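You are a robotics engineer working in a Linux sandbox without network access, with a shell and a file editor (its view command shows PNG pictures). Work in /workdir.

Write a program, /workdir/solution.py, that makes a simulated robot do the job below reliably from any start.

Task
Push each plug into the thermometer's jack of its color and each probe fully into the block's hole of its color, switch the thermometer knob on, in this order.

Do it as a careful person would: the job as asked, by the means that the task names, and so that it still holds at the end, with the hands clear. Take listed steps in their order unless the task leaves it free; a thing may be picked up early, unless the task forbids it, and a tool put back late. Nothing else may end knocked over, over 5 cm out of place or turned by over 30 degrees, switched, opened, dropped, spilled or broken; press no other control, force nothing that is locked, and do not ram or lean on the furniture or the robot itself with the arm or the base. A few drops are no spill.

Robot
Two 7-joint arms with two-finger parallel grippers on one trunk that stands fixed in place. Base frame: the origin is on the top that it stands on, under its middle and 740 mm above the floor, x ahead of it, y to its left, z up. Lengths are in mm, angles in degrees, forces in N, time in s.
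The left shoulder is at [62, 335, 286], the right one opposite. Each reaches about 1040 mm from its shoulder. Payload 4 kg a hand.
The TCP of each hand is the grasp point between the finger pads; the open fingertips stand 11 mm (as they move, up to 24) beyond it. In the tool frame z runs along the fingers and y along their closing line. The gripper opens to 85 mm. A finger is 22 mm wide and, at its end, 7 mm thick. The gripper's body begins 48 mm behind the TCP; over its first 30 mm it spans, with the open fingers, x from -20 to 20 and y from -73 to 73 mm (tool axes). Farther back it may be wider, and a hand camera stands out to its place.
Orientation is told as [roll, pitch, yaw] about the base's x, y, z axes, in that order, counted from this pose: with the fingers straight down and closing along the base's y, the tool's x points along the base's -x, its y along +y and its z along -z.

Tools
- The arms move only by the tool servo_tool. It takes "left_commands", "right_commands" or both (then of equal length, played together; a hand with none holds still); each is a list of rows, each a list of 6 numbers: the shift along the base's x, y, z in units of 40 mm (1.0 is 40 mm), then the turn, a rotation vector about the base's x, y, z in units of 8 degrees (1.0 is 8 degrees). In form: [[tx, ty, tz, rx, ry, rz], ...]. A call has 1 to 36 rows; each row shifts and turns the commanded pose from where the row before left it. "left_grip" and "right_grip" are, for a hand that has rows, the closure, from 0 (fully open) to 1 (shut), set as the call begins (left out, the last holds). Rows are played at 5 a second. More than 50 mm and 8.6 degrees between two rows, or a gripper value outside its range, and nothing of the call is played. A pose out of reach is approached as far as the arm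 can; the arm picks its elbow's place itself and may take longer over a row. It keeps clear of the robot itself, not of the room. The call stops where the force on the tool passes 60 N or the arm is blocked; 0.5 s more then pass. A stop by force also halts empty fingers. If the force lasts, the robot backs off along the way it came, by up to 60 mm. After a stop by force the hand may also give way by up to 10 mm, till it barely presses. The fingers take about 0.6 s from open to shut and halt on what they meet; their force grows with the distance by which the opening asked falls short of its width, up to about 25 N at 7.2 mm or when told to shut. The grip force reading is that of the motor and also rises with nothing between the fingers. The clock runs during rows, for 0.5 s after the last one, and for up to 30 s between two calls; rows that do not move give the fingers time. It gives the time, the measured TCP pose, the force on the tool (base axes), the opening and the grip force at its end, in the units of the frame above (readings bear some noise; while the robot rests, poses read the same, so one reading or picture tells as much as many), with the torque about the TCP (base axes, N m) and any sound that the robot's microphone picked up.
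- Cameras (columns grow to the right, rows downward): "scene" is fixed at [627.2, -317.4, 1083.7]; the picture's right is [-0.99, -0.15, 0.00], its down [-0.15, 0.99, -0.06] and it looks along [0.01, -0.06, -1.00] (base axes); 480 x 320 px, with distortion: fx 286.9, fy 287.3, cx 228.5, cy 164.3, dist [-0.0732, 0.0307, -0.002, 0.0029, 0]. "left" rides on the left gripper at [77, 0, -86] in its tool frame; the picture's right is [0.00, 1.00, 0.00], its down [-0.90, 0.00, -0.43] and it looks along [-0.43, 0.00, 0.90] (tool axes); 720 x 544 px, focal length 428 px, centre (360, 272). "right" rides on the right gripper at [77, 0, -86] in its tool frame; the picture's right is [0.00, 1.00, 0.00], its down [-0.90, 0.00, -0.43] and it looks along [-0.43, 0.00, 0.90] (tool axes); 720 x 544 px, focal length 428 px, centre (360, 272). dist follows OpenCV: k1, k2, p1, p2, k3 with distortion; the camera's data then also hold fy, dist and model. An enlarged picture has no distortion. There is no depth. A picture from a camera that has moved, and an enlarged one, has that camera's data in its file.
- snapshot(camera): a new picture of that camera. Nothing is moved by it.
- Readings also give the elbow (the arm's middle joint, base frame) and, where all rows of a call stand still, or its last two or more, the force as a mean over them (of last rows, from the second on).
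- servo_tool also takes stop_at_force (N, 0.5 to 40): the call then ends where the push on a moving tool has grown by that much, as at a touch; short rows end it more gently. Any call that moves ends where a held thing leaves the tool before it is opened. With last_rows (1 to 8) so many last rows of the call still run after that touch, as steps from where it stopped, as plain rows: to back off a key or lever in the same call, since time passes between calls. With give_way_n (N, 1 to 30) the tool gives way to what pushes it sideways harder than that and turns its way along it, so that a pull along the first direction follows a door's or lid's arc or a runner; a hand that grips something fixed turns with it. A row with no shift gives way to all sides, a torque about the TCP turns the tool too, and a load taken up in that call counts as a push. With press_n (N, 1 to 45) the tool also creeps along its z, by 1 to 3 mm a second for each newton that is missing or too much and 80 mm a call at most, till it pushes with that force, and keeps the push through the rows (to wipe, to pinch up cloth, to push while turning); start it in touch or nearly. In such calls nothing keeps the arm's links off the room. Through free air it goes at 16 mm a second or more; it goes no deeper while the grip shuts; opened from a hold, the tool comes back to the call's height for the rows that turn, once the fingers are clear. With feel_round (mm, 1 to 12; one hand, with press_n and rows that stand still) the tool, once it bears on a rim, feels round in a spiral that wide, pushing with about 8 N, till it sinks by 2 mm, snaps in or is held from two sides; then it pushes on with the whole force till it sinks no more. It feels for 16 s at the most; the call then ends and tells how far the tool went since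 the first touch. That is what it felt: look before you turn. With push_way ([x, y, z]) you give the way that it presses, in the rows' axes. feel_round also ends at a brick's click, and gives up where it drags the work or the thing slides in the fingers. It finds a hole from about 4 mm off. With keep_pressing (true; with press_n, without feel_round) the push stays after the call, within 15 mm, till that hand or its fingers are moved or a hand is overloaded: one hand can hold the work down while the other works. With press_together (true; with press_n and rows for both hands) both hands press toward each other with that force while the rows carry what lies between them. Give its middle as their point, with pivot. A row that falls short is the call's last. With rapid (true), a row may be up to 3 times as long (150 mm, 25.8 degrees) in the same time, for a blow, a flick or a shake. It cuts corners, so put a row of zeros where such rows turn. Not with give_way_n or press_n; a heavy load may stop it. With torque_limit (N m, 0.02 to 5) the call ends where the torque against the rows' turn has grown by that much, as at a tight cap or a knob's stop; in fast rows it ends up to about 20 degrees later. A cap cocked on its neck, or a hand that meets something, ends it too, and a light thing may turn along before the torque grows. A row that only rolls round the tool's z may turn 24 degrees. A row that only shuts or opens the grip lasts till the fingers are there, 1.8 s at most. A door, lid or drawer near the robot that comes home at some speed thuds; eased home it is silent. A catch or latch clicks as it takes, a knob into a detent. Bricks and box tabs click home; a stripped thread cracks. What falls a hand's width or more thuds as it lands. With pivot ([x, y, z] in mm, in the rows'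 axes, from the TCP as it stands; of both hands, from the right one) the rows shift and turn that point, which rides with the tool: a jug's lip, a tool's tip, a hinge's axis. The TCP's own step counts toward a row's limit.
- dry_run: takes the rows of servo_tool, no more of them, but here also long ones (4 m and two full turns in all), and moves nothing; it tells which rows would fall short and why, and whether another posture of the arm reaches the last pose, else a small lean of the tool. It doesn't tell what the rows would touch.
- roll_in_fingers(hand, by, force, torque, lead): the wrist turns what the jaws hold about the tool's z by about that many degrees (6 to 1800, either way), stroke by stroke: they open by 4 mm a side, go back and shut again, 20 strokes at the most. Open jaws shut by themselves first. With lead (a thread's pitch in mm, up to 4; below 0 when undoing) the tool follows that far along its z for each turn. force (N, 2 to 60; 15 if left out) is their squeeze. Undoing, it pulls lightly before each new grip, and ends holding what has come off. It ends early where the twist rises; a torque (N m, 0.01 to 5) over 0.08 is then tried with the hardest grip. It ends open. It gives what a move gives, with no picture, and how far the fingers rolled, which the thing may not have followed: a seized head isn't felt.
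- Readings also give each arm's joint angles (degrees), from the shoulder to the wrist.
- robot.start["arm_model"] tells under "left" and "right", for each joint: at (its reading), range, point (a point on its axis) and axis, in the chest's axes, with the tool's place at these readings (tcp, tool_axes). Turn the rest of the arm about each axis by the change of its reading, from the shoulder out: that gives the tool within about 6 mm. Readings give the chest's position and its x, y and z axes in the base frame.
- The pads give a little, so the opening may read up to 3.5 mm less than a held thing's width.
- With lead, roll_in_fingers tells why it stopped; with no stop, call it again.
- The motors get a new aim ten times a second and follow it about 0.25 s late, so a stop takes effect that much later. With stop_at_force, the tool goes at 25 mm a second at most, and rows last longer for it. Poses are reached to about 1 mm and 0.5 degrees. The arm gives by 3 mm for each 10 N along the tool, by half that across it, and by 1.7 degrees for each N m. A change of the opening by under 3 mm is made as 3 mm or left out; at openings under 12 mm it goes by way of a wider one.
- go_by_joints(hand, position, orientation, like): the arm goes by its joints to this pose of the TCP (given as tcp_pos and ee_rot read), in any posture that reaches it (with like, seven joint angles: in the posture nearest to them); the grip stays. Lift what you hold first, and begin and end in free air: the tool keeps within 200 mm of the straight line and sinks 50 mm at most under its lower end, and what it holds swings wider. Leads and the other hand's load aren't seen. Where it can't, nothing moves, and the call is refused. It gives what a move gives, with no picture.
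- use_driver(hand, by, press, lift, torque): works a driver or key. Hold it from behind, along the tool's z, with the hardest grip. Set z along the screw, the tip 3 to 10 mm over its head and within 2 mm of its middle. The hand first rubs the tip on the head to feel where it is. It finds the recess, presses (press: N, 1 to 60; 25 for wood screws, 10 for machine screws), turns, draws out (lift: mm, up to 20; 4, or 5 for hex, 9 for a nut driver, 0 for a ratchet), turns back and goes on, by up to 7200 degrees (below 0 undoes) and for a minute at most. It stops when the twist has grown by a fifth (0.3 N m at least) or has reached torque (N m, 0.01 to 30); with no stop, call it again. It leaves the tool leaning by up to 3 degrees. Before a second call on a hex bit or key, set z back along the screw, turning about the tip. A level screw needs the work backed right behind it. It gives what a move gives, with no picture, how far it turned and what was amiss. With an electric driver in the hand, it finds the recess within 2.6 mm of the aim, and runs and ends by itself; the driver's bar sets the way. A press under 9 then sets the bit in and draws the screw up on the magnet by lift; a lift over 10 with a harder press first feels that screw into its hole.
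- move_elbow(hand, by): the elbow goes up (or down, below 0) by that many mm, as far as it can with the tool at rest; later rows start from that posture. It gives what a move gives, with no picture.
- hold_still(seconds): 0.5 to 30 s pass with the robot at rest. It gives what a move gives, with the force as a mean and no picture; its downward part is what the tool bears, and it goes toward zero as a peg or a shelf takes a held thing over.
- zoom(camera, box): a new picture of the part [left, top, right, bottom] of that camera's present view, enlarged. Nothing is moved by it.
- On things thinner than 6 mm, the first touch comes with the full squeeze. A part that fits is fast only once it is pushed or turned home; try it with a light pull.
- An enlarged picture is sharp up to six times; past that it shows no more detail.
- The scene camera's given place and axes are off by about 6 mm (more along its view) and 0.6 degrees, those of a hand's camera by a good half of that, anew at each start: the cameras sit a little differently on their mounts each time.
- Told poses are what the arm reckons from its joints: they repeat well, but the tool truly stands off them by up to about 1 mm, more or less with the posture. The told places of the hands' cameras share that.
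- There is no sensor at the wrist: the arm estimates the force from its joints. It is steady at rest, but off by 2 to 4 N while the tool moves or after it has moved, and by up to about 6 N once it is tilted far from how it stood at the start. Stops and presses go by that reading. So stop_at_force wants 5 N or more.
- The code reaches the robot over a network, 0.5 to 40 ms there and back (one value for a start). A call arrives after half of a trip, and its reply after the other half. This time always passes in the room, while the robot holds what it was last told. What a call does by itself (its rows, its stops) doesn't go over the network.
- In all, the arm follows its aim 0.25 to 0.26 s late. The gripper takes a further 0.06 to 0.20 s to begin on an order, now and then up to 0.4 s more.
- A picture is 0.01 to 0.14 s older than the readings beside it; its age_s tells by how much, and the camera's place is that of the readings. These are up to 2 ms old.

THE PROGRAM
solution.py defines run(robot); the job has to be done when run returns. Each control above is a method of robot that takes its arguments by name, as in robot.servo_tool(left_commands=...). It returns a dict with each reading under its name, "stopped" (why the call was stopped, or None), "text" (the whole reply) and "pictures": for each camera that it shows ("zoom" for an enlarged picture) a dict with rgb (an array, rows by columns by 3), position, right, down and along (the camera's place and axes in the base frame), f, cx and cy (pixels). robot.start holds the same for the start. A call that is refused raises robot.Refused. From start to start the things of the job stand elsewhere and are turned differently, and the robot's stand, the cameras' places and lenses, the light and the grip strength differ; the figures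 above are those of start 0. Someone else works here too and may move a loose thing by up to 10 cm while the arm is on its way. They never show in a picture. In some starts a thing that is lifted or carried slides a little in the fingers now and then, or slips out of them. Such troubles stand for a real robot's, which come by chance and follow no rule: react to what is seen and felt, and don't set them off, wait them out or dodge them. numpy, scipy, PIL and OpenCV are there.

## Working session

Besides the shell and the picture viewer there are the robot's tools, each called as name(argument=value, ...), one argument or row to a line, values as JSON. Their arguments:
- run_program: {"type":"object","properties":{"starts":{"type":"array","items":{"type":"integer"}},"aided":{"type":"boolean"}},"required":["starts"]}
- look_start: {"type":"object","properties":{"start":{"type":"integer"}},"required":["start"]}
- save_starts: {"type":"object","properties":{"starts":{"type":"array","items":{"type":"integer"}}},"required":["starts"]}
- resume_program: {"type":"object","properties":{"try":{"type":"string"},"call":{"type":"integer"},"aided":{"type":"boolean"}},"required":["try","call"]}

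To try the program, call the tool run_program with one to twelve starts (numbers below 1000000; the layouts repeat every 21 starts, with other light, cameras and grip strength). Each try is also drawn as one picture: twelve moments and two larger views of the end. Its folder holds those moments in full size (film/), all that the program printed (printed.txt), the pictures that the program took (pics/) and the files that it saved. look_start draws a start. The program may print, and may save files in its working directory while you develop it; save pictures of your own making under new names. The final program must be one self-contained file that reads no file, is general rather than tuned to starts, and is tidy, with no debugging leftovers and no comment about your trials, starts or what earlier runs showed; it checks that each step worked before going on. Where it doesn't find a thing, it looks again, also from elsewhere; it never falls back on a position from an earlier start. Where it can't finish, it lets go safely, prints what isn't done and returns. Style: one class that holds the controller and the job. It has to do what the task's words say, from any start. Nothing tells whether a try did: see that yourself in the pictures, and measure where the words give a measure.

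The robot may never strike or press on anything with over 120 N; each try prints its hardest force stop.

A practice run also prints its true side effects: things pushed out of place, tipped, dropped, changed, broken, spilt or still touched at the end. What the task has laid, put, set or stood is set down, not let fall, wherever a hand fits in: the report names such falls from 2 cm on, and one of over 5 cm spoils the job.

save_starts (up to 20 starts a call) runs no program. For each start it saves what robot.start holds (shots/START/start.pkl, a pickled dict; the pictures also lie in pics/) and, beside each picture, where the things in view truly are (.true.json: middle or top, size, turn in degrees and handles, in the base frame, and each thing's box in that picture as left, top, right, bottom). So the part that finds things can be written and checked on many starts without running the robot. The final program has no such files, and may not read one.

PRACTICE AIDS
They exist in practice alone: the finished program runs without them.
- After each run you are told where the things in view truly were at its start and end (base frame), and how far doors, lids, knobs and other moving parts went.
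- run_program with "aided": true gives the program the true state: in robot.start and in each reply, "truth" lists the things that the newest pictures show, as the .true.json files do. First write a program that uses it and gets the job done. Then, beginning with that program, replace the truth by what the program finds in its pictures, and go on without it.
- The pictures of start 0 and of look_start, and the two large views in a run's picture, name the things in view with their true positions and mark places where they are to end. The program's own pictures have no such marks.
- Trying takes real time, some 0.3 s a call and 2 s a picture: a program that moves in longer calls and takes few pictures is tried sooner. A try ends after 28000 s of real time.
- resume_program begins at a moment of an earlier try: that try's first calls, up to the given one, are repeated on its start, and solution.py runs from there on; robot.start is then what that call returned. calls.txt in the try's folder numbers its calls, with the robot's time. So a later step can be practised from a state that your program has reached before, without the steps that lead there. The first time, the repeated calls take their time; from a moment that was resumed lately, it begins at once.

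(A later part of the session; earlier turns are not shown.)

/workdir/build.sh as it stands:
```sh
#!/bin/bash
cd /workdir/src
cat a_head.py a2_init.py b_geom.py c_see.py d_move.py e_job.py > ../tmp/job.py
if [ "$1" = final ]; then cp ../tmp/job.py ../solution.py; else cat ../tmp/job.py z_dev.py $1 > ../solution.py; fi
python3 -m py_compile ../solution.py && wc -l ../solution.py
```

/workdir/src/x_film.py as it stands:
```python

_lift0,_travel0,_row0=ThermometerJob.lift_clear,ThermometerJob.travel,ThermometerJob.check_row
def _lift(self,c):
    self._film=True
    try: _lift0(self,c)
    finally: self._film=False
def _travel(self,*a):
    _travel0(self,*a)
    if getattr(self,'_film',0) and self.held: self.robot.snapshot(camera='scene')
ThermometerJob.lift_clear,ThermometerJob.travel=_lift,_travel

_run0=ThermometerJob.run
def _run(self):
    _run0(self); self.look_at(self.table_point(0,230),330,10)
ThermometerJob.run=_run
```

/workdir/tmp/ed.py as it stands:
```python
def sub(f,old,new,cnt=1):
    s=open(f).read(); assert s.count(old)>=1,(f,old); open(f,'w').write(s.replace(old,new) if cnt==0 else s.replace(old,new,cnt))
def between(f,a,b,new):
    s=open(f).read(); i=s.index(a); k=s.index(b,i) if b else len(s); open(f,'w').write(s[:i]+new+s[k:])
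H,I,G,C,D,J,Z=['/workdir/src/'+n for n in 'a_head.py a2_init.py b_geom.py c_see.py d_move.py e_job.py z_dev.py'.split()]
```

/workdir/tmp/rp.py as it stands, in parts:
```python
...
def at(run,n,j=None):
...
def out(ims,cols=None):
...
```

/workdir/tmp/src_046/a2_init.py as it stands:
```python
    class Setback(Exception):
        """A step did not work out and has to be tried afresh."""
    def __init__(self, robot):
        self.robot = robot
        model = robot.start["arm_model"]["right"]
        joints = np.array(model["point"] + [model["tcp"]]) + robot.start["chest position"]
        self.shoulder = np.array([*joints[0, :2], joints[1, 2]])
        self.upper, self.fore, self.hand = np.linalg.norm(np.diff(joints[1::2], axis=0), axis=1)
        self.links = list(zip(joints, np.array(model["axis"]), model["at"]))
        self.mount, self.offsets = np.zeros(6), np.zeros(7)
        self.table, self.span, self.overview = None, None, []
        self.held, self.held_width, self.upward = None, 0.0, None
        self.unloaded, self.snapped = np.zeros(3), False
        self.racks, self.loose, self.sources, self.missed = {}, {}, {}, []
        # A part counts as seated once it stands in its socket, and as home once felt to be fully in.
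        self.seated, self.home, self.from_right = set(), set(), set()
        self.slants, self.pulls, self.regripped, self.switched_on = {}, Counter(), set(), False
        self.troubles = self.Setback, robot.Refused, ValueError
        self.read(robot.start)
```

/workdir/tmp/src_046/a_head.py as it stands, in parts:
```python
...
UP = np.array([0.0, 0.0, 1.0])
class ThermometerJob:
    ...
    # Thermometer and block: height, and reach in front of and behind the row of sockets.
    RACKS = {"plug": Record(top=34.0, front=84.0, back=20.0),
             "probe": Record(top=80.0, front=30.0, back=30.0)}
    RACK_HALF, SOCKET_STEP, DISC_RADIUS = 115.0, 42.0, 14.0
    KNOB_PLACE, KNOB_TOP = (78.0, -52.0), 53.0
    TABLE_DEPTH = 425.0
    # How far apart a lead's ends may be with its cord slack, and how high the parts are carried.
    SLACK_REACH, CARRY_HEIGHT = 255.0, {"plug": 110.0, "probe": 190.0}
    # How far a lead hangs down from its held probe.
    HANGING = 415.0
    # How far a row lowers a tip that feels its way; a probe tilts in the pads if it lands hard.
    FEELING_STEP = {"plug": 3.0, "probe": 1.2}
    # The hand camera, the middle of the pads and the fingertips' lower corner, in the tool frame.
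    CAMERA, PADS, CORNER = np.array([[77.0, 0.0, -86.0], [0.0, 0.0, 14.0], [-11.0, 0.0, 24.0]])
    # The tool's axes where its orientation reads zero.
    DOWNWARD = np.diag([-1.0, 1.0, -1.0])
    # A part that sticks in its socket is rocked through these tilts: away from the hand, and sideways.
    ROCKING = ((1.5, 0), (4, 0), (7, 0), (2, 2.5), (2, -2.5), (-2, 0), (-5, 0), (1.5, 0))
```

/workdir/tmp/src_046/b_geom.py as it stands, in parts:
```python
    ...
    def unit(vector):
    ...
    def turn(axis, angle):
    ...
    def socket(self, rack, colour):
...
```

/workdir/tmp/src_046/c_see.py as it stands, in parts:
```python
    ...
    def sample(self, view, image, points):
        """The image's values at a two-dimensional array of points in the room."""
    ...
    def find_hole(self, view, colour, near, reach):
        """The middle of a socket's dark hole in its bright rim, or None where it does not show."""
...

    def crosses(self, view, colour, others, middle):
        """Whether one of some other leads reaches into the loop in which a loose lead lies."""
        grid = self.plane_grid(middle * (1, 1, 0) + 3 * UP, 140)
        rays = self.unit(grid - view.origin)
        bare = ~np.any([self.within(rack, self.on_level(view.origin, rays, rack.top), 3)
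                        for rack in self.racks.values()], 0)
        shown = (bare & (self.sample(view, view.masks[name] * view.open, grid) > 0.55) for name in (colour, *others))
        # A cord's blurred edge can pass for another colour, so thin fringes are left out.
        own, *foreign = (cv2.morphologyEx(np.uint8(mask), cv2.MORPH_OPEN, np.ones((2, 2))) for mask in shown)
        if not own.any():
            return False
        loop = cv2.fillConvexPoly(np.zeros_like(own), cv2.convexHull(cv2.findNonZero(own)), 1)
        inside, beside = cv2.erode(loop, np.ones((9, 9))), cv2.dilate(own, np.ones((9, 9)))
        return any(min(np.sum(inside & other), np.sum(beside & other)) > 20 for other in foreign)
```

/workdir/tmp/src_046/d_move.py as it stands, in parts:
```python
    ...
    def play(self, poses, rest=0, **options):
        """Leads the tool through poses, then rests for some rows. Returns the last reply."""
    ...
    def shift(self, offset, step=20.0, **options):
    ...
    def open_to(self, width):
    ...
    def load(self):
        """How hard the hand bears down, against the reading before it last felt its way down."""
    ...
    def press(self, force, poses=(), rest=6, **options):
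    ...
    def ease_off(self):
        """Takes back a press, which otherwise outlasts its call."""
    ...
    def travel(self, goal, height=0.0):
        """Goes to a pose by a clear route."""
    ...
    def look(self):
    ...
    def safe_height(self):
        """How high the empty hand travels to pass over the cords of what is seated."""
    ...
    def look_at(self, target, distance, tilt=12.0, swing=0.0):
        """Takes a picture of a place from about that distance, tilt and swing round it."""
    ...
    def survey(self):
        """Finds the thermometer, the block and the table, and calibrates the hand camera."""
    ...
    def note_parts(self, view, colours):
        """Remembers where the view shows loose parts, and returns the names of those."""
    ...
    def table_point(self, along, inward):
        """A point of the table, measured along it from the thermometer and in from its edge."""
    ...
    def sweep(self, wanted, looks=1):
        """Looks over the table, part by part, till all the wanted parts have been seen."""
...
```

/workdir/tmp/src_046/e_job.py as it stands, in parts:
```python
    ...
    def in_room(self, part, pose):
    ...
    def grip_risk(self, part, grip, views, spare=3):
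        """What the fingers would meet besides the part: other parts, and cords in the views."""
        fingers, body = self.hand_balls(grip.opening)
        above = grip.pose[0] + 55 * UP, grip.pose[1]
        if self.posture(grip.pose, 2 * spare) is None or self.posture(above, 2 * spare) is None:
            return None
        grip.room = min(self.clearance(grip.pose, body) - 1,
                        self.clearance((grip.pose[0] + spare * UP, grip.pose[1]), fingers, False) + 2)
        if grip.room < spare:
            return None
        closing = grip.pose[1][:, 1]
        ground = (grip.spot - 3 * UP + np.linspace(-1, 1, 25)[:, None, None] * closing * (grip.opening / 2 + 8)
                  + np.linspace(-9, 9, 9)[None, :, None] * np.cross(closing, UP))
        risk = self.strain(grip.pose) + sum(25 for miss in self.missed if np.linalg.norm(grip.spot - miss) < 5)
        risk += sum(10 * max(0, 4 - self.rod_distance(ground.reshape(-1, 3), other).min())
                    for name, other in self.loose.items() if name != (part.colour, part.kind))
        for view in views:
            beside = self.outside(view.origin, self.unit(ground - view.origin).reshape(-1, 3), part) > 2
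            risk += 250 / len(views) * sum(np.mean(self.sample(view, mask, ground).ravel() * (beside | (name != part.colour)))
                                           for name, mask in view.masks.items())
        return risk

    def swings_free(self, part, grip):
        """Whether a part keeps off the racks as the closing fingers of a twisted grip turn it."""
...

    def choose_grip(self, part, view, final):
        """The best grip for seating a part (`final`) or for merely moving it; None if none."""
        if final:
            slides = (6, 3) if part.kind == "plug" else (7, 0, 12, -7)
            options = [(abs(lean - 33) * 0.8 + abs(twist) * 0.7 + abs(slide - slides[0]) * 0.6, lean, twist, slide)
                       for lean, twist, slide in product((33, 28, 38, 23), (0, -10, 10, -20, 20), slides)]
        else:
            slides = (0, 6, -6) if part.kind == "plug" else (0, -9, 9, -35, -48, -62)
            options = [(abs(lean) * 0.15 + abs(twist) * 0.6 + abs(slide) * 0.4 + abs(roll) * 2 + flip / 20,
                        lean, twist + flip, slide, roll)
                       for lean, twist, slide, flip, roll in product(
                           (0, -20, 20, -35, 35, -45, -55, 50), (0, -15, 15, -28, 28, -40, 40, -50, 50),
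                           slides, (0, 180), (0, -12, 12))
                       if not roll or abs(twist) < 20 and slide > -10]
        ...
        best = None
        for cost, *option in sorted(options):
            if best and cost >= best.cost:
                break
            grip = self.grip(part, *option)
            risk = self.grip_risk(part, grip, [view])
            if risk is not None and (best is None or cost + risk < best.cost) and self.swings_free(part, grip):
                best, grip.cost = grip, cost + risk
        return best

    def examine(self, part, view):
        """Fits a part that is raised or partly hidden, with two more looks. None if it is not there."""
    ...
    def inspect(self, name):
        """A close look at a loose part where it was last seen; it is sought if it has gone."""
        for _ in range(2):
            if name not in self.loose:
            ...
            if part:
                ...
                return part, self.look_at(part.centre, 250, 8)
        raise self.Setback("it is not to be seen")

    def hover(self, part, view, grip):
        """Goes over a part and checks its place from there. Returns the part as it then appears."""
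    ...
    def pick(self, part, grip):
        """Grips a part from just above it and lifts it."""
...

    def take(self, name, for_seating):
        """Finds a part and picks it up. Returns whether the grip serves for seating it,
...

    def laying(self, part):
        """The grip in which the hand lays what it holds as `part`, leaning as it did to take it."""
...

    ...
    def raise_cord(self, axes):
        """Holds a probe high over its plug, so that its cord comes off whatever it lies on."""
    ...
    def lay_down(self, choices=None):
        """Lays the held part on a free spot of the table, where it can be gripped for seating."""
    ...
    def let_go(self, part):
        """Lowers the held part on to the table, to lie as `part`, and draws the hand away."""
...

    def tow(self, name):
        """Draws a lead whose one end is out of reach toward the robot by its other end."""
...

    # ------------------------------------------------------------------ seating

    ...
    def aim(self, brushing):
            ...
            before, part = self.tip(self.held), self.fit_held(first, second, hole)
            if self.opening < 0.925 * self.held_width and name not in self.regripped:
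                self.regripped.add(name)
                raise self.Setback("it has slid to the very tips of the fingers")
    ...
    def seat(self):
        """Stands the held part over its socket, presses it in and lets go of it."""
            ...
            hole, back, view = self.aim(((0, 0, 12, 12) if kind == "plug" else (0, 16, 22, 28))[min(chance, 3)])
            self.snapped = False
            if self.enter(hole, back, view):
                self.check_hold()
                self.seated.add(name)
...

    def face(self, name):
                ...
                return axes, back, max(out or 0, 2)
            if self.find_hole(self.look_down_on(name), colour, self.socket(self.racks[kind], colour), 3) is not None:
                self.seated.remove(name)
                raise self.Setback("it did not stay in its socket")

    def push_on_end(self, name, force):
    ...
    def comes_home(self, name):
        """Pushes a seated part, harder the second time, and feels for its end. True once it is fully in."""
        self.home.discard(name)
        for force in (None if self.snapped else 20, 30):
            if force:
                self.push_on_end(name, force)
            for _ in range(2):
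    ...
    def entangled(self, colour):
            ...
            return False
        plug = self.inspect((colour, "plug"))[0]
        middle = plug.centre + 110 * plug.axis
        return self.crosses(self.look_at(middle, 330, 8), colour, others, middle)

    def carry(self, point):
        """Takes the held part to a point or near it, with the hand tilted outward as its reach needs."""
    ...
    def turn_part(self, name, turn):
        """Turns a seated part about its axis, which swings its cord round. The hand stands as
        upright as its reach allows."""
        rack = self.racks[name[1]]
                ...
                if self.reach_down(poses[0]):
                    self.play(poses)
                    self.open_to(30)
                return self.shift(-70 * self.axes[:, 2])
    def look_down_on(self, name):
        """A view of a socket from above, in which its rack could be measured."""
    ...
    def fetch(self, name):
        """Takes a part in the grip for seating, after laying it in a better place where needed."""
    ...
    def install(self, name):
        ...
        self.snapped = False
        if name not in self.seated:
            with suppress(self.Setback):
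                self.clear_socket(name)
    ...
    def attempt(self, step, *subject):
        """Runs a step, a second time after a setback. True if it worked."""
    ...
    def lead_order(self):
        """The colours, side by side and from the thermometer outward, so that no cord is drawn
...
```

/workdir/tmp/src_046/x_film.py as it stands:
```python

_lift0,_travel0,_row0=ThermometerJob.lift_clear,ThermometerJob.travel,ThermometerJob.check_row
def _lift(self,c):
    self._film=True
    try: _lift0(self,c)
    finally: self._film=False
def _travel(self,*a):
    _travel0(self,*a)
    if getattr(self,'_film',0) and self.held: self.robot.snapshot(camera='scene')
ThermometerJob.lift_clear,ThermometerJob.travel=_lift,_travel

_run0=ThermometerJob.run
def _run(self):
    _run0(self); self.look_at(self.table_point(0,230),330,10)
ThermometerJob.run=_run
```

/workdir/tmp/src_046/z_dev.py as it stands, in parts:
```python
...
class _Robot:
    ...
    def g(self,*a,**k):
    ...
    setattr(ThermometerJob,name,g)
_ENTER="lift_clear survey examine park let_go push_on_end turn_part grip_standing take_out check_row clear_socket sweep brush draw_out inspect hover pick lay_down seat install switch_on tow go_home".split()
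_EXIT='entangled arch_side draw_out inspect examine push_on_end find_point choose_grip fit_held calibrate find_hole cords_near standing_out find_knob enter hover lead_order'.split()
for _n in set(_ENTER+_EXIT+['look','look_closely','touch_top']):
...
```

View /workdir/tmp/a.png

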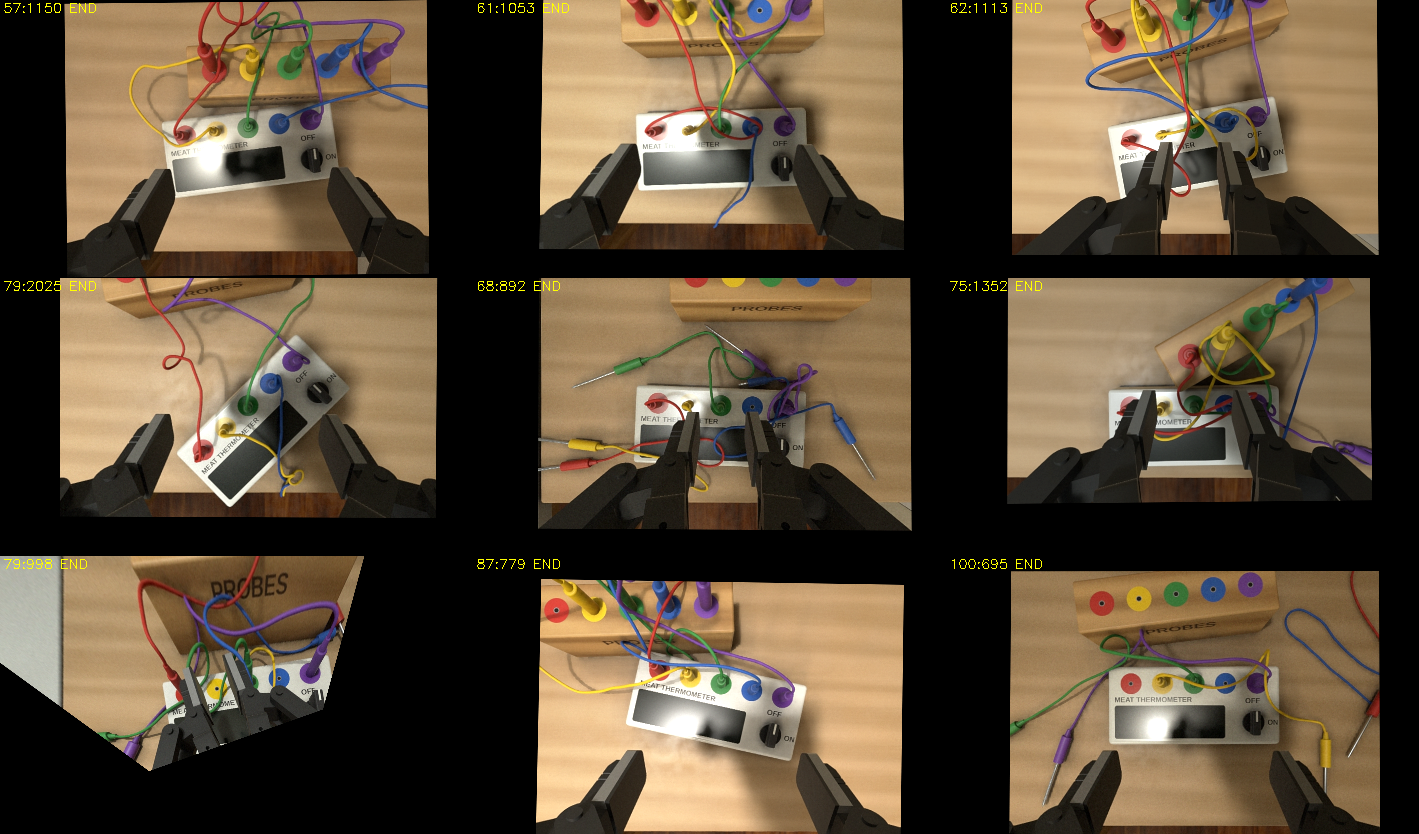

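```bash
cd /workdir; export PYTHONPATH=$PYTHONPATH:tmp; cat > tmp/e47.py <<'E'
from ed import *
sub(I,'self.slants, self.pulls, self.regripped, self.switched_on = {}, Counter(), set(), False','self.slants, self.pulls, self.regrips, self.switched_on = {}, Counter(), Counter(), False')
sub(J,'''name not in self.regripped:
                self.regripped.add(name)''','''not self.regrips[name]:
                self.regrips[name] += 1''')
sub(H,'''    # How far a lead hangs down from its held probe.
    HANGING = 415.0''','''    # How far a lead hangs down from its held probe, and its length from plug to needle point.
    HANGING, LEAD = 415.0, 475.0''')
sub(C,'''    def crosses(self''','''    def foreign_area(self, view, colour, middle, across, along):
        """How many square mm another lead covers at most of a rectangle, given by its half sides."""
        steps = [np.linspace(-side, side, round(2 * np.linalg.norm(side))) for side in (across, along)]
        # A cord's blurred edge can pass for another colour, so thin fringes are left out.
        return max(int(cv2.morphologyEx(np.uint8(self.sample(view, mask, middle + steps[0][:, None] + steps[1]) > 0.5),
                                        cv2.MORPH_OPEN, np.ones((2, 2))).sum())
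                   for name, mask in view.masks.items() if name != colour)

    def crosses(self''')
sub(C,'''        # A cord's blurred edge can pass for another colour, so thin fringes are left out.
        own,''','''        own,''')
sub(J,'sum(25 for miss in self.missed if np.linalg.norm(grip.spot - miss) < 5)','sum(80 for miss in self.missed if np.linalg.norm(grip.spot - miss) < 7)')
sub(J,'''                                           for name, mask in view.masks.items())
''','''                                           for name, mask in view.masks.items())
            caught = self.foreign_area(view, part.colour, grip.spot, closing * (grip.opening / 2 + 2), 12 * np.cross(closing, UP))
            risk += 4 / len(views) * np.clip(caught - 18, 0, 60)
''')
sub(J,'''    def choose_grip(self, part, view, final):
        """The best grip for seating a part (`final`) or for merely moving it; None if none."""''','''    def choose_grip(self, part, view, final, limit=np.inf):
        """The best grip for seating a part (`final`) or for merely moving it; None if none costs
        less than the limit."""''')
sub(J,'''            if best and cost >= best.cost:
                break
            grip = self.grip(part, *option)
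            risk = self.grip_risk(part, grip, [view])
            if risk is not None and (best is None or cost + risk < best.cost) and self.swings_free(part, grip):
                best, grip.cost = grip, cost + risk
''','''            if cost >= limit:
                break
            grip = self.grip(part, *option)
            risk = self.grip_risk(part, grip, [view])
            if risk is not None and cost + risk < limit and self.swings_free(part, grip):
                best, grip.cost, limit = grip, cost + risk, cost + risk
''')
sub(J,'''        """A close look at a loose part where it was last seen; it is sought if it has gone."""''','''        """A loose part and a close view of it, or None twice. It is sought if it has gone."""''')
sub(J,'''        raise self.Setback("it is not to be seen")

    def hover''','''        return None, None

    def hover''')
between(J,'    def take(self','    def laying(','''    def snagged(self, grip):
        """Whether another lead's cord lies on the body of the part that has just been lifted."""
        size, part = self.PARTS[self.held.kind], self.in_room(self.held, (self.tcp, self.axes))
        return abs(grip.slide) < size.half and self.foreign_area(
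            self.look(), part.colour, part.centre, (size.radius - 0.5) * self.axes[:, 1], (size.half - 3) * part.axis) > 30

    def take(self, name, for_seating):
        """Finds a part and picks it up. Returns whether the grip serves for seating it,
        or None where it cannot be seen or gripped."""
        part, view = self.inspect(name)
        for chance in range(3):
            if part is None:
                return None
            final = for_seating and self.choose_grip(part, view, True)
            grip = self.choose_grip(part, view, False, final.cost - 50 if final else np.inf) or final
            if not grip:
                part = None if chance else self.examine(part, view)
                continue
            seen, part, final = part, self.hover(part, view, grip), grip is final
            grip = self.grip(part, grip.lean, grip.twist, grip.slide, grip.roll)
            if np.linalg.norm(part.centre - seen.centre) < 6 and self.grip_risk(part, grip, [], 0) is not None:
                self.pick(part, grip)
                if self.regrips[name] > 2 or not self.snagged(grip):
                    return final
                self.regrips[name] += 1
                self.missed += [part.centre + slide * part.axis for slide in (-9, 0, 9)]
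                self.let_go(part)
                return self.take(name, for_seating)
        if part:
            raise self.Setback("it lies otherwise than it seemed")

''')
between(J,'    def tow(self','    # ------------------------------------------------------------------ seating','''    def haul_in(self, colour):
        """Pulls a plugged lead's probe, which hangs over the table's edge, back on to the table."""
        jack = self.socket(self.racks["plug"], colour) + 40 * UP
        middle = (jack - self.racks["plug"].centre) @ self.table.along
        views = [self.look_at(self.table_point(middle, 20), 330, 20, swing) for swing in (-50, 50)]
        edge = np.array([[self.table_point(middle + along, 12) + height * UP for along in range(-220, 221)]
                         for height in range(2, 22)])
        shown = np.min([self.sample(view, view.masks[colour] * view.open, edge) for view in views], 0)
        if shown.max() < 0.6:
            raise self.Setback("there is no way to grip it")
        spot = edge.reshape(-1, 3)[shown.argmax()] * (1, 1, 0) + self.PARTS["probe"].radius * UP
        part = Record(colour=colour, kind="probe", centre=spot - 60 * self.table.inward, axis=self.table.inward)
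        grip = self.grip(part, 0, 0, 60)
        self.open_to(45)
        self.travel((grip.pose[0] + 55 * UP, grip.pose[1]), self.safe_height())
        self.pick(part, grip)
        self.held.centre = grip.point
        # The hand swings up round the plug till the whole probe is over the edge, and lays it along the table.
        span, hinge = spot - jack, self.unit(np.cross(spot - jack, UP))
        length = np.linalg.norm(span)
        self.carry(jack + self.turn(hinge, 2 * np.degrees(np.arcsin(min((self.LEAD + 25 - length) / (2 * length), 0.9)))) @ span)
        for along, inward, height in ((0.5, 100, 200), (0.8, 75, 90)):
            self.carry(self.table_point(middle - np.copysign(along * length, middle), inward) + height * UP)
        self.held = None
        self.open_to(45)
        self.shift(60 * UP)

    def tow(self, name):
        """Brings an end of a lead that is hidden or out of reach forward, by its cord or its other end."""
        other = name[0], "plug" if name[1] == "probe" else "probe"
        if other in self.seated:
            self.haul_in(name[0])
        elif self.take(other, False) is None:
            raise self.Setback("there is no way to grip it")
        else:
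            self.lay_down()
        self.loose.pop(name, None)

''')
sub(J,'''        plug = self.inspect((colour, "plug"))[0]
        middle =''','''        plug = self.inspect((colour, "plug"))[0]
        if plug is None:
            return True
        middle =''')
sub(J,'''            if self.find_hole(self.look_down_on(name), colour, self.socket(self.racks[kind], colour), 3) is not None:
                self.seated.remove(name)
                raise self.Setback("it did not stay in its socket")
''','''            self.look_down_on(name)
''')
sub(J,'''        """Turns a seated part about its axis, which swings its cord round. The hand stands as
        upright as its reach allows."""''','''        """Turns a seated part about its axis, which swings its cord round, and presses so that it
        does not ride up. The hand stands as upright as its reach allows."""''')
sub(J,'''                    self.play(poses)
                    self.open_to(30)''','''                    self.home.discard(name)
                    self.press(10, poses, 3)
                    self.ease_off()
                    self.open_to(30)''')
sub(J,'''        self.snapped = False
        if name not in self.seated:
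            with''','''        if name not in self.seated:
            with''')
sub(Z,'_ENTER="lift_clear','_ENTER="haul_in lift_clear')
sub(Z,"_EXIT='entangled","_EXIT='snagged entangled")
E
python3 tmp/e47.py; ./build.sh x_film.py
cat > tmp/t106.py <<'E'
from rp import *
R=sum((pickle.load(open(f'tmp/picks{k}3.pkl','rb')) for k in 'ab'),[])
for r in R:
    p=r.get('post')
    if r.get('pre',(0,))[0]>25 or p and p[0]+p[1]>9:
        j,v=at(r['run'],r['before'][0]); part=r['part']; j.note_parts(v,j.COLOURS)
        f=j.choose_grip(part,v,True); g=j.choose_grip(part,v,False,f.cost-50 if f and r['nxt'][2:5]!='lay' else np.inf)
        s=lambda g: g and '%d %d %d c%.0f'%(g.lean,g.twist,g.slide,g.cost)
        post=''
        if p:
            j,v=at(r['run'],r['after'][0]); size=j.PARTS[part.kind]; h=j.in_room(j.held,v.tool)
            post=j.foreign_area(v,part.colour,h.centre,(size.radius-.5)*j.axes[:,1],(size.half-3)*h.axis)
        print(r['run'][:3]+r['run'][9:],r['before'][0],part.colour[:3],part.kind[:3],*r['grip'][:3],r['nxt'][2:5],'pre',r['pre'][0],'post',p and p[0],post,'| final',s(f),'| other',s(g))
E
python3 tmp/t106.py
```

```text
1917 ../solution.py
03644 573 red pro 33 0 7 sea pre 32 post 0 0 | final 33 0 12 c27 | other None
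03647 305 gre plu 23 10 6 sea pre 0 post 19 31 | final 23 10 6 c16 | other None
03647 1399 blu plu 33 0 3 sea pre 27 post 0 0 | final 33 20 3 c47 | other None
03650 337 gre plu 33 0 6 sea pre 0 post 11 14 | final 33 0 6 c0 | other None
03652 622 red pro 23 0 7 sea pre 32 post 0 0 | final 23 0 12 c27 | other None
03656 214 red plu -45 -15 0 lay pre 59 post None  | final None | other -35 0 0 c46
03766 668 red pro 28 -20 -7  pi pre 153 post None  | final 28 -20 -7 c377 | other 20 0 -35 c49
03767 444 pur pro 33 -10 -7 sea pre 26 post 0 0 | final 33 0 -7 c51 | other None
03768 313 blu plu 38 10 6 sea pre 40 post 107 95 | final 33 0 6 c202 | other -35 180 38 c86
03768 418 blu plu 33 0 6 sea pre 0 post 49 29 | final 33 0 6 c4 | other None
03779 237 red plu 33 20 6 sea pre 45 post 0 12 | final 33 10 3 c108 | other -20 -40 0 c30
03779 309 yel pro 20 0 9  pi pre 48 post None  | final None | other 20 0 9 c188
03779 337 blu plu 33 -20 6 sea pre 106 post 146 101 | final 33 -20 6 c285 | other 0 0 38 c82
03779 437 blu plu 28 20 3 sea pre 58 post 0 0 | final 28 10 6 c72 | other None
03879 239 yel plu 33 0 3 sea pre 38 post 99 86 | final 33 -10 3 c89 | other None
03879 300 red plu 33 -10 6  pi pre 87 post None  | final 33 -20 6 c504 | other -20 180 54 c332
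040100 352 red pro -20 180 0  pi pre 39 post None  | final 38 20 -7 c46 | other None
040101 111 gre plu 23 -20 3 sea pre 0 post 12 14 | final 23 -20 6 c22 | other None
040103 270 red plu 33 0 6 sea pre 0 post 13 13 | final 33 0 6 c0 | other None
040103 521 pur pro 33 20 -7 sea pre 29 post 0 0 | final 23 0 -7 c32 | other None
040104 456 pur pro 33 20 7 sea pre 121 post 99 57 | final 33 20 7 c277 | other 20 0 -35 c17
040104 666 red pro 23 -20 -7 sea pre 76 post None  | final 23 -20 -7 c319 | other 0 0 -35 c14
040121 345 red pro 0 0 0 lay pre 56 post None  | final 33 -20 7 c63 | other 0 -28 9 c51
04086 570 gre pro 33 0 7 sea pre 0 post 12 20 | final 33 0 7 c0 | other None
04087 468 pur pro 33 0 7 sea pre 70 post 106 63 | final 33 0 -7 c201 | other 20 0 -48 c22
04087 671 red pro 23 0 12 sea pre 96 post 120 96 | final 33 0 -7 c152 | other None
04089 509 pur pro 33 0 -7 sea pre 29 post 0 0 | final 33 0 -7 c76 | other 20 0 -35 c17
04098 212 red plu -45 -15 0 lay pre 65 post None  | final None | other -35 0 0 c47
04099 290 red pro 0 0 9 lay pre 47 post None  | final None | other -20 0 9 c66
```

```bash
cd /workdir; export PYTHONPATH=$PYTHONPATH:tmp; cat > tmp/e48.py <<'E'
from ed import *
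sub(J,'return abs(grip.slide) < size.half and self.foreign_area(','return grip.slide < size.half and self.foreign_area(')
sub(J,'(size.half - 3) * part.axis) > 30','(size.half - 3) * part.axis) > 40')
sub(J,'for slide in (-9, 0, 9)]','for slide in (-9, 0, 9, grip.slide)]')
E
python3 tmp/e48.py; cat > src/x_drop.py <<'E'

_travel0=ThermometerJob.travel
def _travel(self,*a):
    _travel0(self,*a)
    if getattr(self,'_film',0) and self.held: self.robot.snapshot(camera='scene')
ThermometerJob.travel=_travel
def _work(self):
    self.survey(); order=self.lead_order()
    k=int(self.racks['plug'].centre[0]*7)
    colour=order[k%5]; name=colour,'probe'
    self.fetch((colour,'plug')); self.seat(); self.open_to(85); self.sweep([name],2)
    self.take(name,False); self.raise_cord(self.axes)
    middle=(self.socket(self.racks['plug'],colour)-self.racks['plug'].centre)@self.table.along
    self.carry(self.table_point(middle+30*(k//5%5-2),-45)+60*UP); self.held=None; self.open_to(60); self.shift(80*UP); self.open_to(85)
    self.robot.hold_still(seconds=15)
    self._film=True; self.attempt(self.haul_in,colour); self._film=False
    self.robot.snapshot(camera='scene')
    self.attempt(self.fetch,name)
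    if self.held: self.lay_down()
    print(colour,'done')
ThermometerJob.work=_work
E
./build.sh x_drop.py
```

```text
1923 ../solution.py
```

run_program(
  starts=[0,1,4,6,7,8,10,3],
  aided=true,
)

```text
start 0: the program ran to its end; ended at 306 s after 147 calls; force stops 0; side effects: none; picture: runs/041_start0/film.png
truly, at the start (base frame, mm): red lead middle [872.0, -500.0, 2.0]; red plug middle [793.0, -599.0, 6.0], turned -49.0 degrees; red probe middle [738.0, -589.0, 7.0], turned -49.0 degrees; yellow lead middle [829.0, -430.0, 2.0]; yellow plug middle [749.0, -528.0, 6.0], turned -48.0 degrees; yellow probe middle [695.0, -518.0, 7.0], turned -48.0 degrees; green lead middle [477.0, -141.0, 2.0]; green plug middle [405.0, -246.0, 6.0], turned -44.0 degrees; green probe middle [351.0, -240.0, 7.0], turned -44.0 degrees; blue lead middle [939.0, -522.0, 2.0]; blue plug middle [893.0, -640.0, 6.0], turned -31.0 degrees; blue probe middle [838.0, -647.0, 7.0], turned -31.0 degrees; purple lead middle [573.0, -187.0, 2.0]; purple plug middle [492.0, -285.0, 6.0], turned -49.0 degrees; purple probe middle [438.0, -275.0, 7.0], turned -49.0 degrees; thermometer knob middle [666.0, -441.0, 43.0], turned to 0.0 degrees (shut 0.0, open 90.0)
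truly, at the end (base frame, mm): red lead middle [572.0, -393.0, 42.0]; yellow lead middle [825.0, -429.0, 2.0]; yellow plug middle [736.0, -520.0, 6.0], turned -55.0 degrees; yellow probe middle [695.0, -518.0, 7.0], turned -48.0 degrees; green lead middle [477.0, -141.0, 2.0]; green plug middle [405.0, -246.0, 6.0], turned -44.0 degrees; green probe middle [351.0, -240.0, 7.0], turned -44.0 degrees; blue lead middle [939.0, -522.0, 2.0]; blue plug middle [893.0, -640.0, 6.0], turned -31.0 degrees; blue probe middle [838.0, -647.0, 7.0], turned -31.0 degrees; purple lead middle [573.0, -187.0, 2.0]; purple plug middle [492.0, -285.0, 6.0], turned -49.0 degrees; purple probe middle [438.0, -275.0, 7.0], turned -49.0 degrees; thermometer knob middle [663.0, -439.0, 43.0], turned to 0.0 degrees (shut 0.0, open 90.0); probe block middle [727.0, -300.0, 40.0], turned -52.0 degrees; meat thermometer middle [623.0, -369.0, 17.0], turned -44.0 degrees
truly, parts that move: thermometer knob turns from 0 (shut) to 90 (open) degrees: 0 at the start, 0 to 0 on the way, 0 at the end
red done
Not done: the red plug is not fully in; the yellow plug is not fully in; the green plug is not fully in; the blue plug is not fully in; the purple plug is not fully in; the red probe is not fully in; the yellow probe is not fully in; the green probe is not fully in; the blue probe is not fully in; the purple probe is not fully in; the knob is not on.
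real 205 s

start 1: the program ran to its end; ended at 277 s after 139 calls; force stops 0; side effects: none; picture: runs/041_start1/film.png
truly, at the start (base frame, mm): red lead middle [849.0, -498.0, 2.0]; red plug middle [788.0, -608.0, 6.0], turned -39.0 degrees; red probe middle [732.0, -607.0, 7.0], turned -39.0 degrees; yellow lead middle [836.0, -367.0, 2.0]; yellow plug middle [798.0, -488.0, 6.0], turned -27.0 degrees; yellow probe middle [744.0, -498.0, 7.0], turned -27.0 degrees; green lead middle [579.0, -88.0, 2.0]; green plug middle [504.0, -190.0, 6.0], turned -46.0 degrees; green probe middle [450.0, -183.0, 7.0], turned -46.0 degrees; blue lead middle [990.0, -508.0, 2.0]; blue plug middle [937.0, -622.0, 6.0], turned -35.0 degrees; blue probe middle [882.0, -626.0, 7.0], turned -35.0 degrees; purple lead middle [580.0, -186.0, 2.0]; purple plug middle [504.0, -287.0, 6.0], turned -46.0 degrees; purple probe middle [450.0, -279.0, 7.0], turned -46.0 degrees; thermometer knob middle [660.0, -455.0, 43.0], turned to 0.0 degrees (shut 0.0, open 90.0)
truly, at the end (base frame, mm): red lead middle [559.0, -417.0, 53.0]; red plug middle [578.0, -306.0, 46.0], turned -71.0 degrees; red probe middle [415.0, -365.0, 7.0], turned 67.0 degrees; yellow lead middle [838.0, -365.0, 2.0]; yellow plug middle [787.0, -473.0, 6.0], turned -43.0 degrees; yellow probe middle [745.0, -498.0, 7.0], turned -28.0 degrees; green lead middle [579.0, -88.0, 2.0]; green plug middle [504.0, -190.0, 6.0], turned -46.0 degrees; green probe middle [450.0, -183.0, 7.0], turned -46.0 degrees; blue lead middle [990.0, -508.0, 2.0]; blue plug middle [937.0, -622.0, 6.0], turned -35.0 degrees; blue probe middle [882.0, -626.0, 7.0], turned -35.0 degrees; purple lead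 middle [580.0, -186.0, 2.0]; purple plug middle [504.0, -287.0, 6.0], turned -46.0 degrees; purple probe middle [450.0, -279.0, 7.0], turned -46.0 degrees; thermometer knob middle [660.0, -455.0, 43.0], turned to 0.0 degrees (shut 0.0, open 90.0)
truly, parts that move: thermometer knob turns from 0 (shut) to 90 (open) degrees: 0 at the start, 0 to 0 on the way, 0 at the end
red done
Not done: the red plug is not fully in; the yellow plug is not fully in; the green plug is not fully in; the blue plug is not fully in; the purple plug is not fully in; the red probe is not fully in; the yellow probe is not fully in; the green probe is not fully in; the blue probe is not fully in; the purple probe is not fully in; the knob is not on.
real 176 s

start 4: the program ran to its end; ended at 365 s after 188 calls; force stops 0; side effects: none; picture: runs/041_start4/film.png
truly, at the start (base frame, mm): red lead middle [862.0, -489.0, 2.0]; red plug middle [794.0, -596.0, 6.0], turned -42.0 degrees; red probe middle [738.0, -591.0, 7.0], turned -42.0 degrees; yellow lead middle [809.0, -405.0, 2.0]; yellow plug middle [752.0, -518.0, 6.0], turned -36.0 degrees; yellow probe middle [698.0, -520.0, 7.0], turned -36.0 degrees; green lead middle [485.0, -105.0, 2.0]; green plug middle [436.0, -222.0, 6.0], turned -32.0 degrees; green probe middle [382.0, -227.0, 7.0], turned -32.0 degrees; blue lead middle [956.0, -502.0, 2.0]; blue plug middle [898.0, -614.0, 6.0], turned -37.0 degrees; blue probe middle [843.0, -615.0, 7.0], turned -37.0 degrees; purple lead middle [530.0, -179.0, 2.0]; purple plug middle [484.0, -297.0, 6.0], turned -31.0 degrees; purple probe middle [429.0, -304.0, 7.0], turned -31.0 degrees; thermometer knob middle [654.0, -453.0, 43.0], turned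 to 0.0 degrees (shut 0.0, open 90.0)
truly, at the end (base frame, mm): red lead middle [862.0, -489.0, 2.0]; red plug middle [794.0, -596.0, 6.0], turned -42.0 degrees; red probe middle [738.0, -591.0, 7.0], turned -42.0 degrees; yellow lead middle [809.0, -405.0, 2.0]; yellow plug middle [752.0, -518.0, 6.0], turned -36.0 degrees; yellow probe middle [698.0, -520.0, 7.0], turned -36.0 degrees; green lead middle [485.0, -105.0, 2.0]; green plug middle [436.0, -222.0, 6.0], turned -32.0 degrees; green probe middle [382.0, -227.0, 7.0], turned -32.0 degrees; blue lead middle [956.0, -502.0, 2.0]; blue plug middle [898.0, -614.0, 6.0], turned -37.0 degrees; blue probe middle [843.0, -615.0, 7.0], turned -37.0 degrees; purple lead middle [591.0, -419.0, 41.0]; purple plug middle [691.0, -428.0, 46.0], turned -48.0 degrees; purple probe middle [636.0, -589.0, 7.0], turned 22.0 degrees; thermometer knob middle [649.0, -459.0, 43.0], turned to 0.0 degrees (shut 0.0, open 90.0)
truly, parts that move: thermometer knob turns from 0 (shut) to 90 (open) degrees: 0 at the start, 0 to 0 on the way, 0 at the end
purple done
Not done: the red plug is not fully in; the yellow plug is not fully in; the green plug is not fully in; the blue plug is not fully in; the purple plug is not fully in; the red probe is not fully in; the yellow probe is not fully in; the green probe is not fully in; the blue probe is not fully in; the purple probe is not fully in; the knob is not on.
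real 242 s

start 6: the program ran to its end; ended at 396 s after 206 calls; force stops 0; side effects: none; picture: runs/041_start6/film.png
truly, at the start (base frame, mm): red lead middle [888.0, -435.0, 2.0]; red plug middle [831.0, -548.0, 6.0], turned -36.0 degrees; red probe middle [776.0, -549.0, 7.0], turned -36.0 degrees; yellow lead middle [835.0, -404.0, 2.0]; yellow plug middle [763.0, -508.0, 6.0], turned -44.0 degrees; yellow probe middle [708.0, -503.0, 7.0], turned -44.0 degrees; green lead middle [524.0, -55.0, 2.0]; green plug middle [493.0, -177.0, 6.0], turned -24.0 degrees; green probe middle [440.0, -191.0, 7.0], turned -24.0 degrees; blue lead middle [1023.0, -480.0, 4.0]; blue plug middle [966.0, -588.0, 6.0], turned -64.0 degrees; blue probe middle [916.0, -565.0, 7.0], turned -64.0 degrees; purple lead middle [583.0, -184.0, 2.0]; purple plug middle [509.0, -289.0, 6.0], turned -51.0 degrees; purple probe middle [456.0, -278.0, 7.0], turned -51.0 degrees; thermometer knob middle [659.0, -458.0, 43.0], turned to 0.0 degrees (shut 0.0, open 90.0)
truly, at the end (base frame, mm): red lead middle [888.0, -435.0, 2.0]; red plug middle [831.0, -547.0, 6.0], turned -36.0 degrees; red probe middle [776.0, -549.0, 7.0], turned -36.0 degrees; yellow lead middle [542.0, -447.0, 29.0]; yellow plug middle [587.0, -353.0, 46.0], turned -56.0 degrees; yellow probe middle [390.0, -353.0, 7.0], turned 49.0 degrees; green lead middle [524.0, -55.0, 2.0]; green plug middle [493.0, -177.0, 6.0], turned -24.0 degrees; green probe middle [440.0, -191.0, 7.0], turned -24.0 degrees; blue lead middle [1023.0, -480.0, 4.0]; blue plug middle [966.0, -588.0, 6.0], turned -64.0 degrees; blue probe middle [916.0, -565.0, 7.0], turned -64.0 degrees; purple lead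 middle [583.0, -184.0, 2.0]; purple plug middle [509.0, -289.0, 6.0], turned -51.0 degrees; purple probe middle [456.0, -278.0, 7.0], turned -51.0 degrees; thermometer knob middle [655.0, -465.0, 43.0], turned to 0.0 degrees (shut 0.0, open 90.0)
truly, parts that move: thermometer knob turns from 0 (shut) to 90 (open) degrees: 0 at the start, 0 to 0 on the way, 0 at the end
yellow done
Not done: the red plug is not fully in; the yellow plug is not fully in; the green plug is not fully in; the blue plug is not fully in; the purple plug is not fully in; the red probe is not fully in; the yellow probe is not fully in; the green probe is not fully in; the blue probe is not fully in; the purple probe is not fully in; the knob is not on.
real 269 s

start 7: the program ran to its end; ended at 229 s after 118 calls; force stops 0; side effects: none; picture: runs/041_start7/film.png
truly, at the start (base frame, mm): red lead middle [890.0, -477.0, 2.0]; red plug middle [813.0, -578.0, 6.0], turned -47.0 degrees; red probe middle [758.0, -569.0, 7.0], turned -47.0 degrees; yellow lead middle [881.0, -359.0, 2.0]; yellow plug middle [809.0, -457.0, 6.0], turned -48.0 degrees; yellow probe middle [756.0, -448.0, 7.0], turned -48.0 degrees; green lead middle [538.0, -36.0, 2.0]; green plug middle [505.0, -158.0, 6.0], turned -25.0 degrees; green probe middle [452.0, -171.0, 7.0], turned -25.0 degrees; blue lead middle [916.0, -542.0, 2.0]; blue plug middle [854.0, -652.0, 6.0], turned -39.0 degrees; blue probe middle [799.0, -651.0, 7.0], turned -39.0 degrees; purple lead middle [573.0, -157.0, 2.0]; purple plug middle [508.0, -266.0, 6.0], turned -40.0 degrees; purple probe middle [454.0, -265.0, 7.0], turned -40.0 degrees; thermometer knob middle [653.0, -453.0, 43.0], turned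 to 0.0 degrees (shut 0.0, open 90.0)
truly, at the end (base frame, mm): red lead middle [890.0, -477.0, 2.0]; red plug middle [813.0, -578.0, 6.0], turned -47.0 degrees; red probe middle [758.0, -569.0, 7.0], turned -47.0 degrees; yellow lead middle [881.0, -359.0, 2.0]; yellow plug middle [809.0, -457.0, 6.0], turned -48.0 degrees; yellow probe middle [756.0, -448.0, 7.0], turned -48.0 degrees; green lead middle [549.0, -321.0, 52.0]; green plug middle [641.0, -360.0, 46.0], turned -51.0 degrees; green probe middle [423.0, -354.0, 6.0], turned -116.0 degrees; blue lead middle [916.0, -542.0, 2.0]; blue plug middle [854.0, -652.0, 6.0], turned -39.0 degrees; blue probe middle [799.0, -651.0, 7.0], turned -39.0 degrees; purple lead middle [573.0, -157.0, 2.0]; purple plug middle [509.0, -266.0, 6.0], turned -40.0 degrees; purple probe middle [454.0, -265.0, 7.0], turned -40.0 degrees; thermometer knob middle [653.0, -453.0, 43.0], turned to 0.0 degrees (shut 0.0, open 90.0)
truly, parts that move: thermometer knob turns from 0 (shut) to 90 (open) degrees: 0 at the start, 0 to 0 on the way, 0 at the end
green done
Not done: the red plug is not fully in; the yellow plug is not fully in; the green plug is not fully in; the blue plug is not fully in; the purple plug is not fully in; the red probe is not fully in; the yellow probe is not fully in; the green probe is not fully in; the blue probe is not fully in; the purple probe is not fully in; the knob is not on.
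real 157 s

start 8: the program ran to its end; ended at 285 s after 140 calls; force stops 0; side effects: none; picture: runs/041_start8/film.png
truly, at the start (base frame, mm): red lead middle [881.0, -444.0, 2.0]; red plug middle [823.0, -556.0, 6.0], turned -35.0 degrees; red probe middle [768.0, -559.0, 7.0], turned -35.0 degrees; yellow lead middle [813.0, -426.0, 2.0]; yellow plug middle [739.0, -529.0, 6.0], turned -45.0 degrees; yellow probe middle [685.0, -523.0, 7.0], turned -45.0 degrees; green lead middle [503.0, -115.0, 2.0]; green plug middle [436.0, -222.0, 6.0], turned -42.0 degrees; green probe middle [381.0, -218.0, 7.0], turned -42.0 degrees; blue lead middle [954.0, -449.0, 2.0]; blue plug middle [940.0, -575.0, 6.0], turned -16.0 degrees; blue probe middle [889.0, -596.0, 7.0], turned -16.0 degrees; purple lead middle [561.0, -198.0, 2.0]; purple plug middle [494.0, -306.0, 6.0], turned -41.0 degrees; purple probe middle [440.0, -303.0, 7.0], turned -41.0 degrees; thermometer knob middle [654.0, -453.0, 43.0], turned to 0.0 degrees (shut 0.0, open 90.0)
truly, at the end (base frame, mm): red lead middle [881.0, -444.0, 2.0]; red plug middle [823.0, -556.0, 6.0], turned -35.0 degrees; red probe middle [768.0, -559.0, 7.0], turned -35.0 degrees; yellow lead middle [813.0, -426.0, 2.0]; yellow plug middle [739.0, -529.0, 6.0], turned -45.0 degrees; yellow probe middle [685.0, -523.0, 7.0], turned -45.0 degrees; green lead middle [503.0, -115.0, 2.0]; green plug middle [436.0, -222.0, 6.0], turned -42.0 degrees; green probe middle [381.0, -218.0, 7.0], turned -42.0 degrees; blue lead middle [954.0, -449.0, 2.0]; blue plug middle [940.0, -575.0, 6.0], turned -16.0 degrees; blue probe middle [889.0, -596.0, 7.0], turned -16.0 degrees; purple lead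 middle [594.0, -410.0, 44.0]; purple plug middle [695.0, -421.0, 46.0], turned -71.0 degrees; purple probe middle [626.0, -580.0, 7.0], turned 21.0 degrees; thermometer knob middle [654.0, -453.0, 43.0], turned to 0.0 degrees (shut 0.0, open 90.0)
truly, parts that move: thermometer knob turns from 0 (shut) to 90 (open) degrees: 0 at the start, 0 to 0 on the way, 0 at the end
purple done
Not done: the red plug is not fully in; the yellow plug is not fully in; the green plug is not fully in; the blue plug is not fully in; the purple plug is not fully in; the red probe is not fully in; the yellow probe is not fully in; the green probe is not fully in; the blue probe is not fully in; the purple probe is not fully in; the knob is not on.
real 182 s

start 10: the program ran to its end; ended at 300 s after 155 calls; force stops 0; side effects: none; picture: runs/041_start10/film.png
truly, at the start (base frame, mm): red lead middle [841.0, -501.0, 2.0]; red plug middle [776.0, -610.0, 6.0], turned -41.0 degrees; red probe middle [721.0, -607.0, 7.0], turned -41.0 degrees; yellow lead middle [821.0, -390.0, 2.0]; yellow plug middle [767.0, -504.0, 6.0], turned -35.0 degrees; yellow probe middle [712.0, -507.0, 7.0], turned -35.0 degrees; green lead middle [525.0, -117.0, 2.0]; green plug middle [454.0, -221.0, 6.0], turned -44.0 degrees; green probe middle [399.0, -216.0, 7.0], turned -44.0 degrees; blue lead middle [964.0, -551.0, 2.0]; blue plug middle [881.0, -648.0, 6.0], turned -50.0 degrees; blue probe middle [827.0, -636.0, 7.0], turned -50.0 degrees; purple lead middle [542.0, -191.0, 2.0]; purple plug middle [481.0, -302.0, 6.0], turned -38.0 degrees; purple probe middle [427.0, -303.0, 7.0], turned -38.0 degrees; thermometer knob middle [652.0, -444.0, 43.0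], turned to 0.0 degrees (shut 0.0, open 90.0)
truly, at the end (base frame, mm): red lead middle [841.0, -501.0, 2.0]; red plug middle [776.0, -610.0, 6.0], turned -41.0 degrees; red probe middle [721.0, -607.0, 7.0], turned -41.0 degrees; yellow lead middle [821.0, -390.0, 2.0]; yellow plug middle [767.0, -504.0, 6.0], turned -35.0 degrees; yellow probe middle [712.0, -507.0, 7.0], turned -35.0 degrees; green lead middle [525.0, -117.0, 2.0]; green plug middle [454.0, -221.0, 6.0], turned -44.0 degrees; green probe middle [399.0, -216.0, 7.0], turned -44.0 degrees; blue lead middle [964.0, -551.0, 2.0]; blue plug middle [881.0, -648.0, 6.0], turned -50.0 degrees; blue probe middle [827.0, -636.0, 7.0], turned -50.0 degrees; purple lead middle [584.0, -362.0, 65.0]; purple plug middle [670.0, -440.0, 46.0], turned -77.0 degrees; purple probe middle [428.0, -353.0, 6.0], turned -127.0 degrees; thermometer knob middle [626.0, -467.0, 43.0], turned to 0.0 degrees (shut 0.0, open 90.0)
truly, parts that move: thermometer knob turns from 0 (shut) to 90 (open) degrees: 0 at the start, 0 to 0 on the way, 0 at the end
purple done
Not done: the red plug is not fully in; the yellow plug is not fully in; the green plug is not fully in; the blue plug is not fully in; the purple plug is not fully in; the red probe is not fully in; the yellow probe is not fully in; the green probe is not fully in; the blue probe is not fully in; the purple probe is not fully in; the knob is not on.
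real 194 s

start 3: the program ran to its end; ended at 318 s after 151 calls; force stops 0; side effects: none; picture: runs/041_start3/film.png
truly, at the start (base frame, mm): red lead middle [879.0, -479.0, 2.0]; red plug middle [804.0, -581.0, 6.0], turned -46.0 degrees; red probe middle [749.0, -573.0, 7.0], turned -46.0 degrees; yellow lead middle [870.0, -369.0, 2.0]; yellow plug middle [816.0, -483.0, 6.0], turned -35.0 degrees; yellow probe middle [762.0, -487.0, 7.0], turned -35.0 degrees; green lead middle [524.0, -114.0, 2.0]; green plug middle [445.0, -213.0, 6.0], turned -48.0 degrees; green probe middle [391.0, -204.0, 7.0], turned -48.0 degrees; blue lead middle [1026.0, -483.0, 4.0]; blue plug middle [966.0, -586.0, 6.0], turned -72.0 degrees; blue probe middle [920.0, -556.0, 7.0], turned -72.0 degrees; purple lead middle [577.0, -154.0, 2.0]; purple plug middle [512.0, -262.0, 6.0], turned -41.0 degrees; purple probe middle [457.0, -260.0, 7.0], turned -41.0 degrees; thermometer knob middle [641.0, -459.0, 43.0], turned to 0.0 degrees (shut 0.0, open 90.0)
truly, at the end (base frame, mm): red lead middle [878.0, -478.0, 2.0]; red plug middle [803.0, -580.0, 6.0], turned -44.0 degrees; red probe middle [750.0, -574.0, 7.0], turned -46.0 degrees; yellow lead middle [871.0, -369.0, 2.0]; yellow plug middle [816.0, -483.0, 6.0], turned -35.0 degrees; yellow probe middle [763.0, -488.0, 7.0], turned -36.0 degrees; green lead middle [524.0, -114.0, 2.0]; green plug middle [445.0, -213.0, 6.0], turned -48.0 degrees; green probe middle [391.0, -204.0, 7.0], turned -48.0 degrees; blue lead middle [556.0, -349.0, 56.0]; blue plug middle [657.0, -398.0, 46.0], turned -83.0 degrees; blue probe middle [421.0, -356.0, 7.0], turned 77.0 degrees; purple lead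 middle [577.0, -154.0, 2.0]; purple plug middle [512.0, -262.0, 6.0], turned -41.0 degrees; purple probe middle [457.0, -260.0, 7.0], turned -41.0 degrees; thermometer knob middle [641.0, -459.0, 43.0], turned to 0.0 degrees (shut 0.0, open 90.0)
truly, parts that move: thermometer knob turns from 0 (shut) to 90 (open) degrees: 0 at the start, 0 to 0 on the way, 0 at the end
blue done
Not done: the red plug is not fully in; the yellow plug is not fully in; the green plug is not fully in; the blue plug is not fully in; the purple plug is not fully in; the red probe is not fully in; the yellow probe is not fully in; the green probe is not fully in; the blue probe is not fully in; the purple probe is not fully in; the knob is not on.
real 196 s
```

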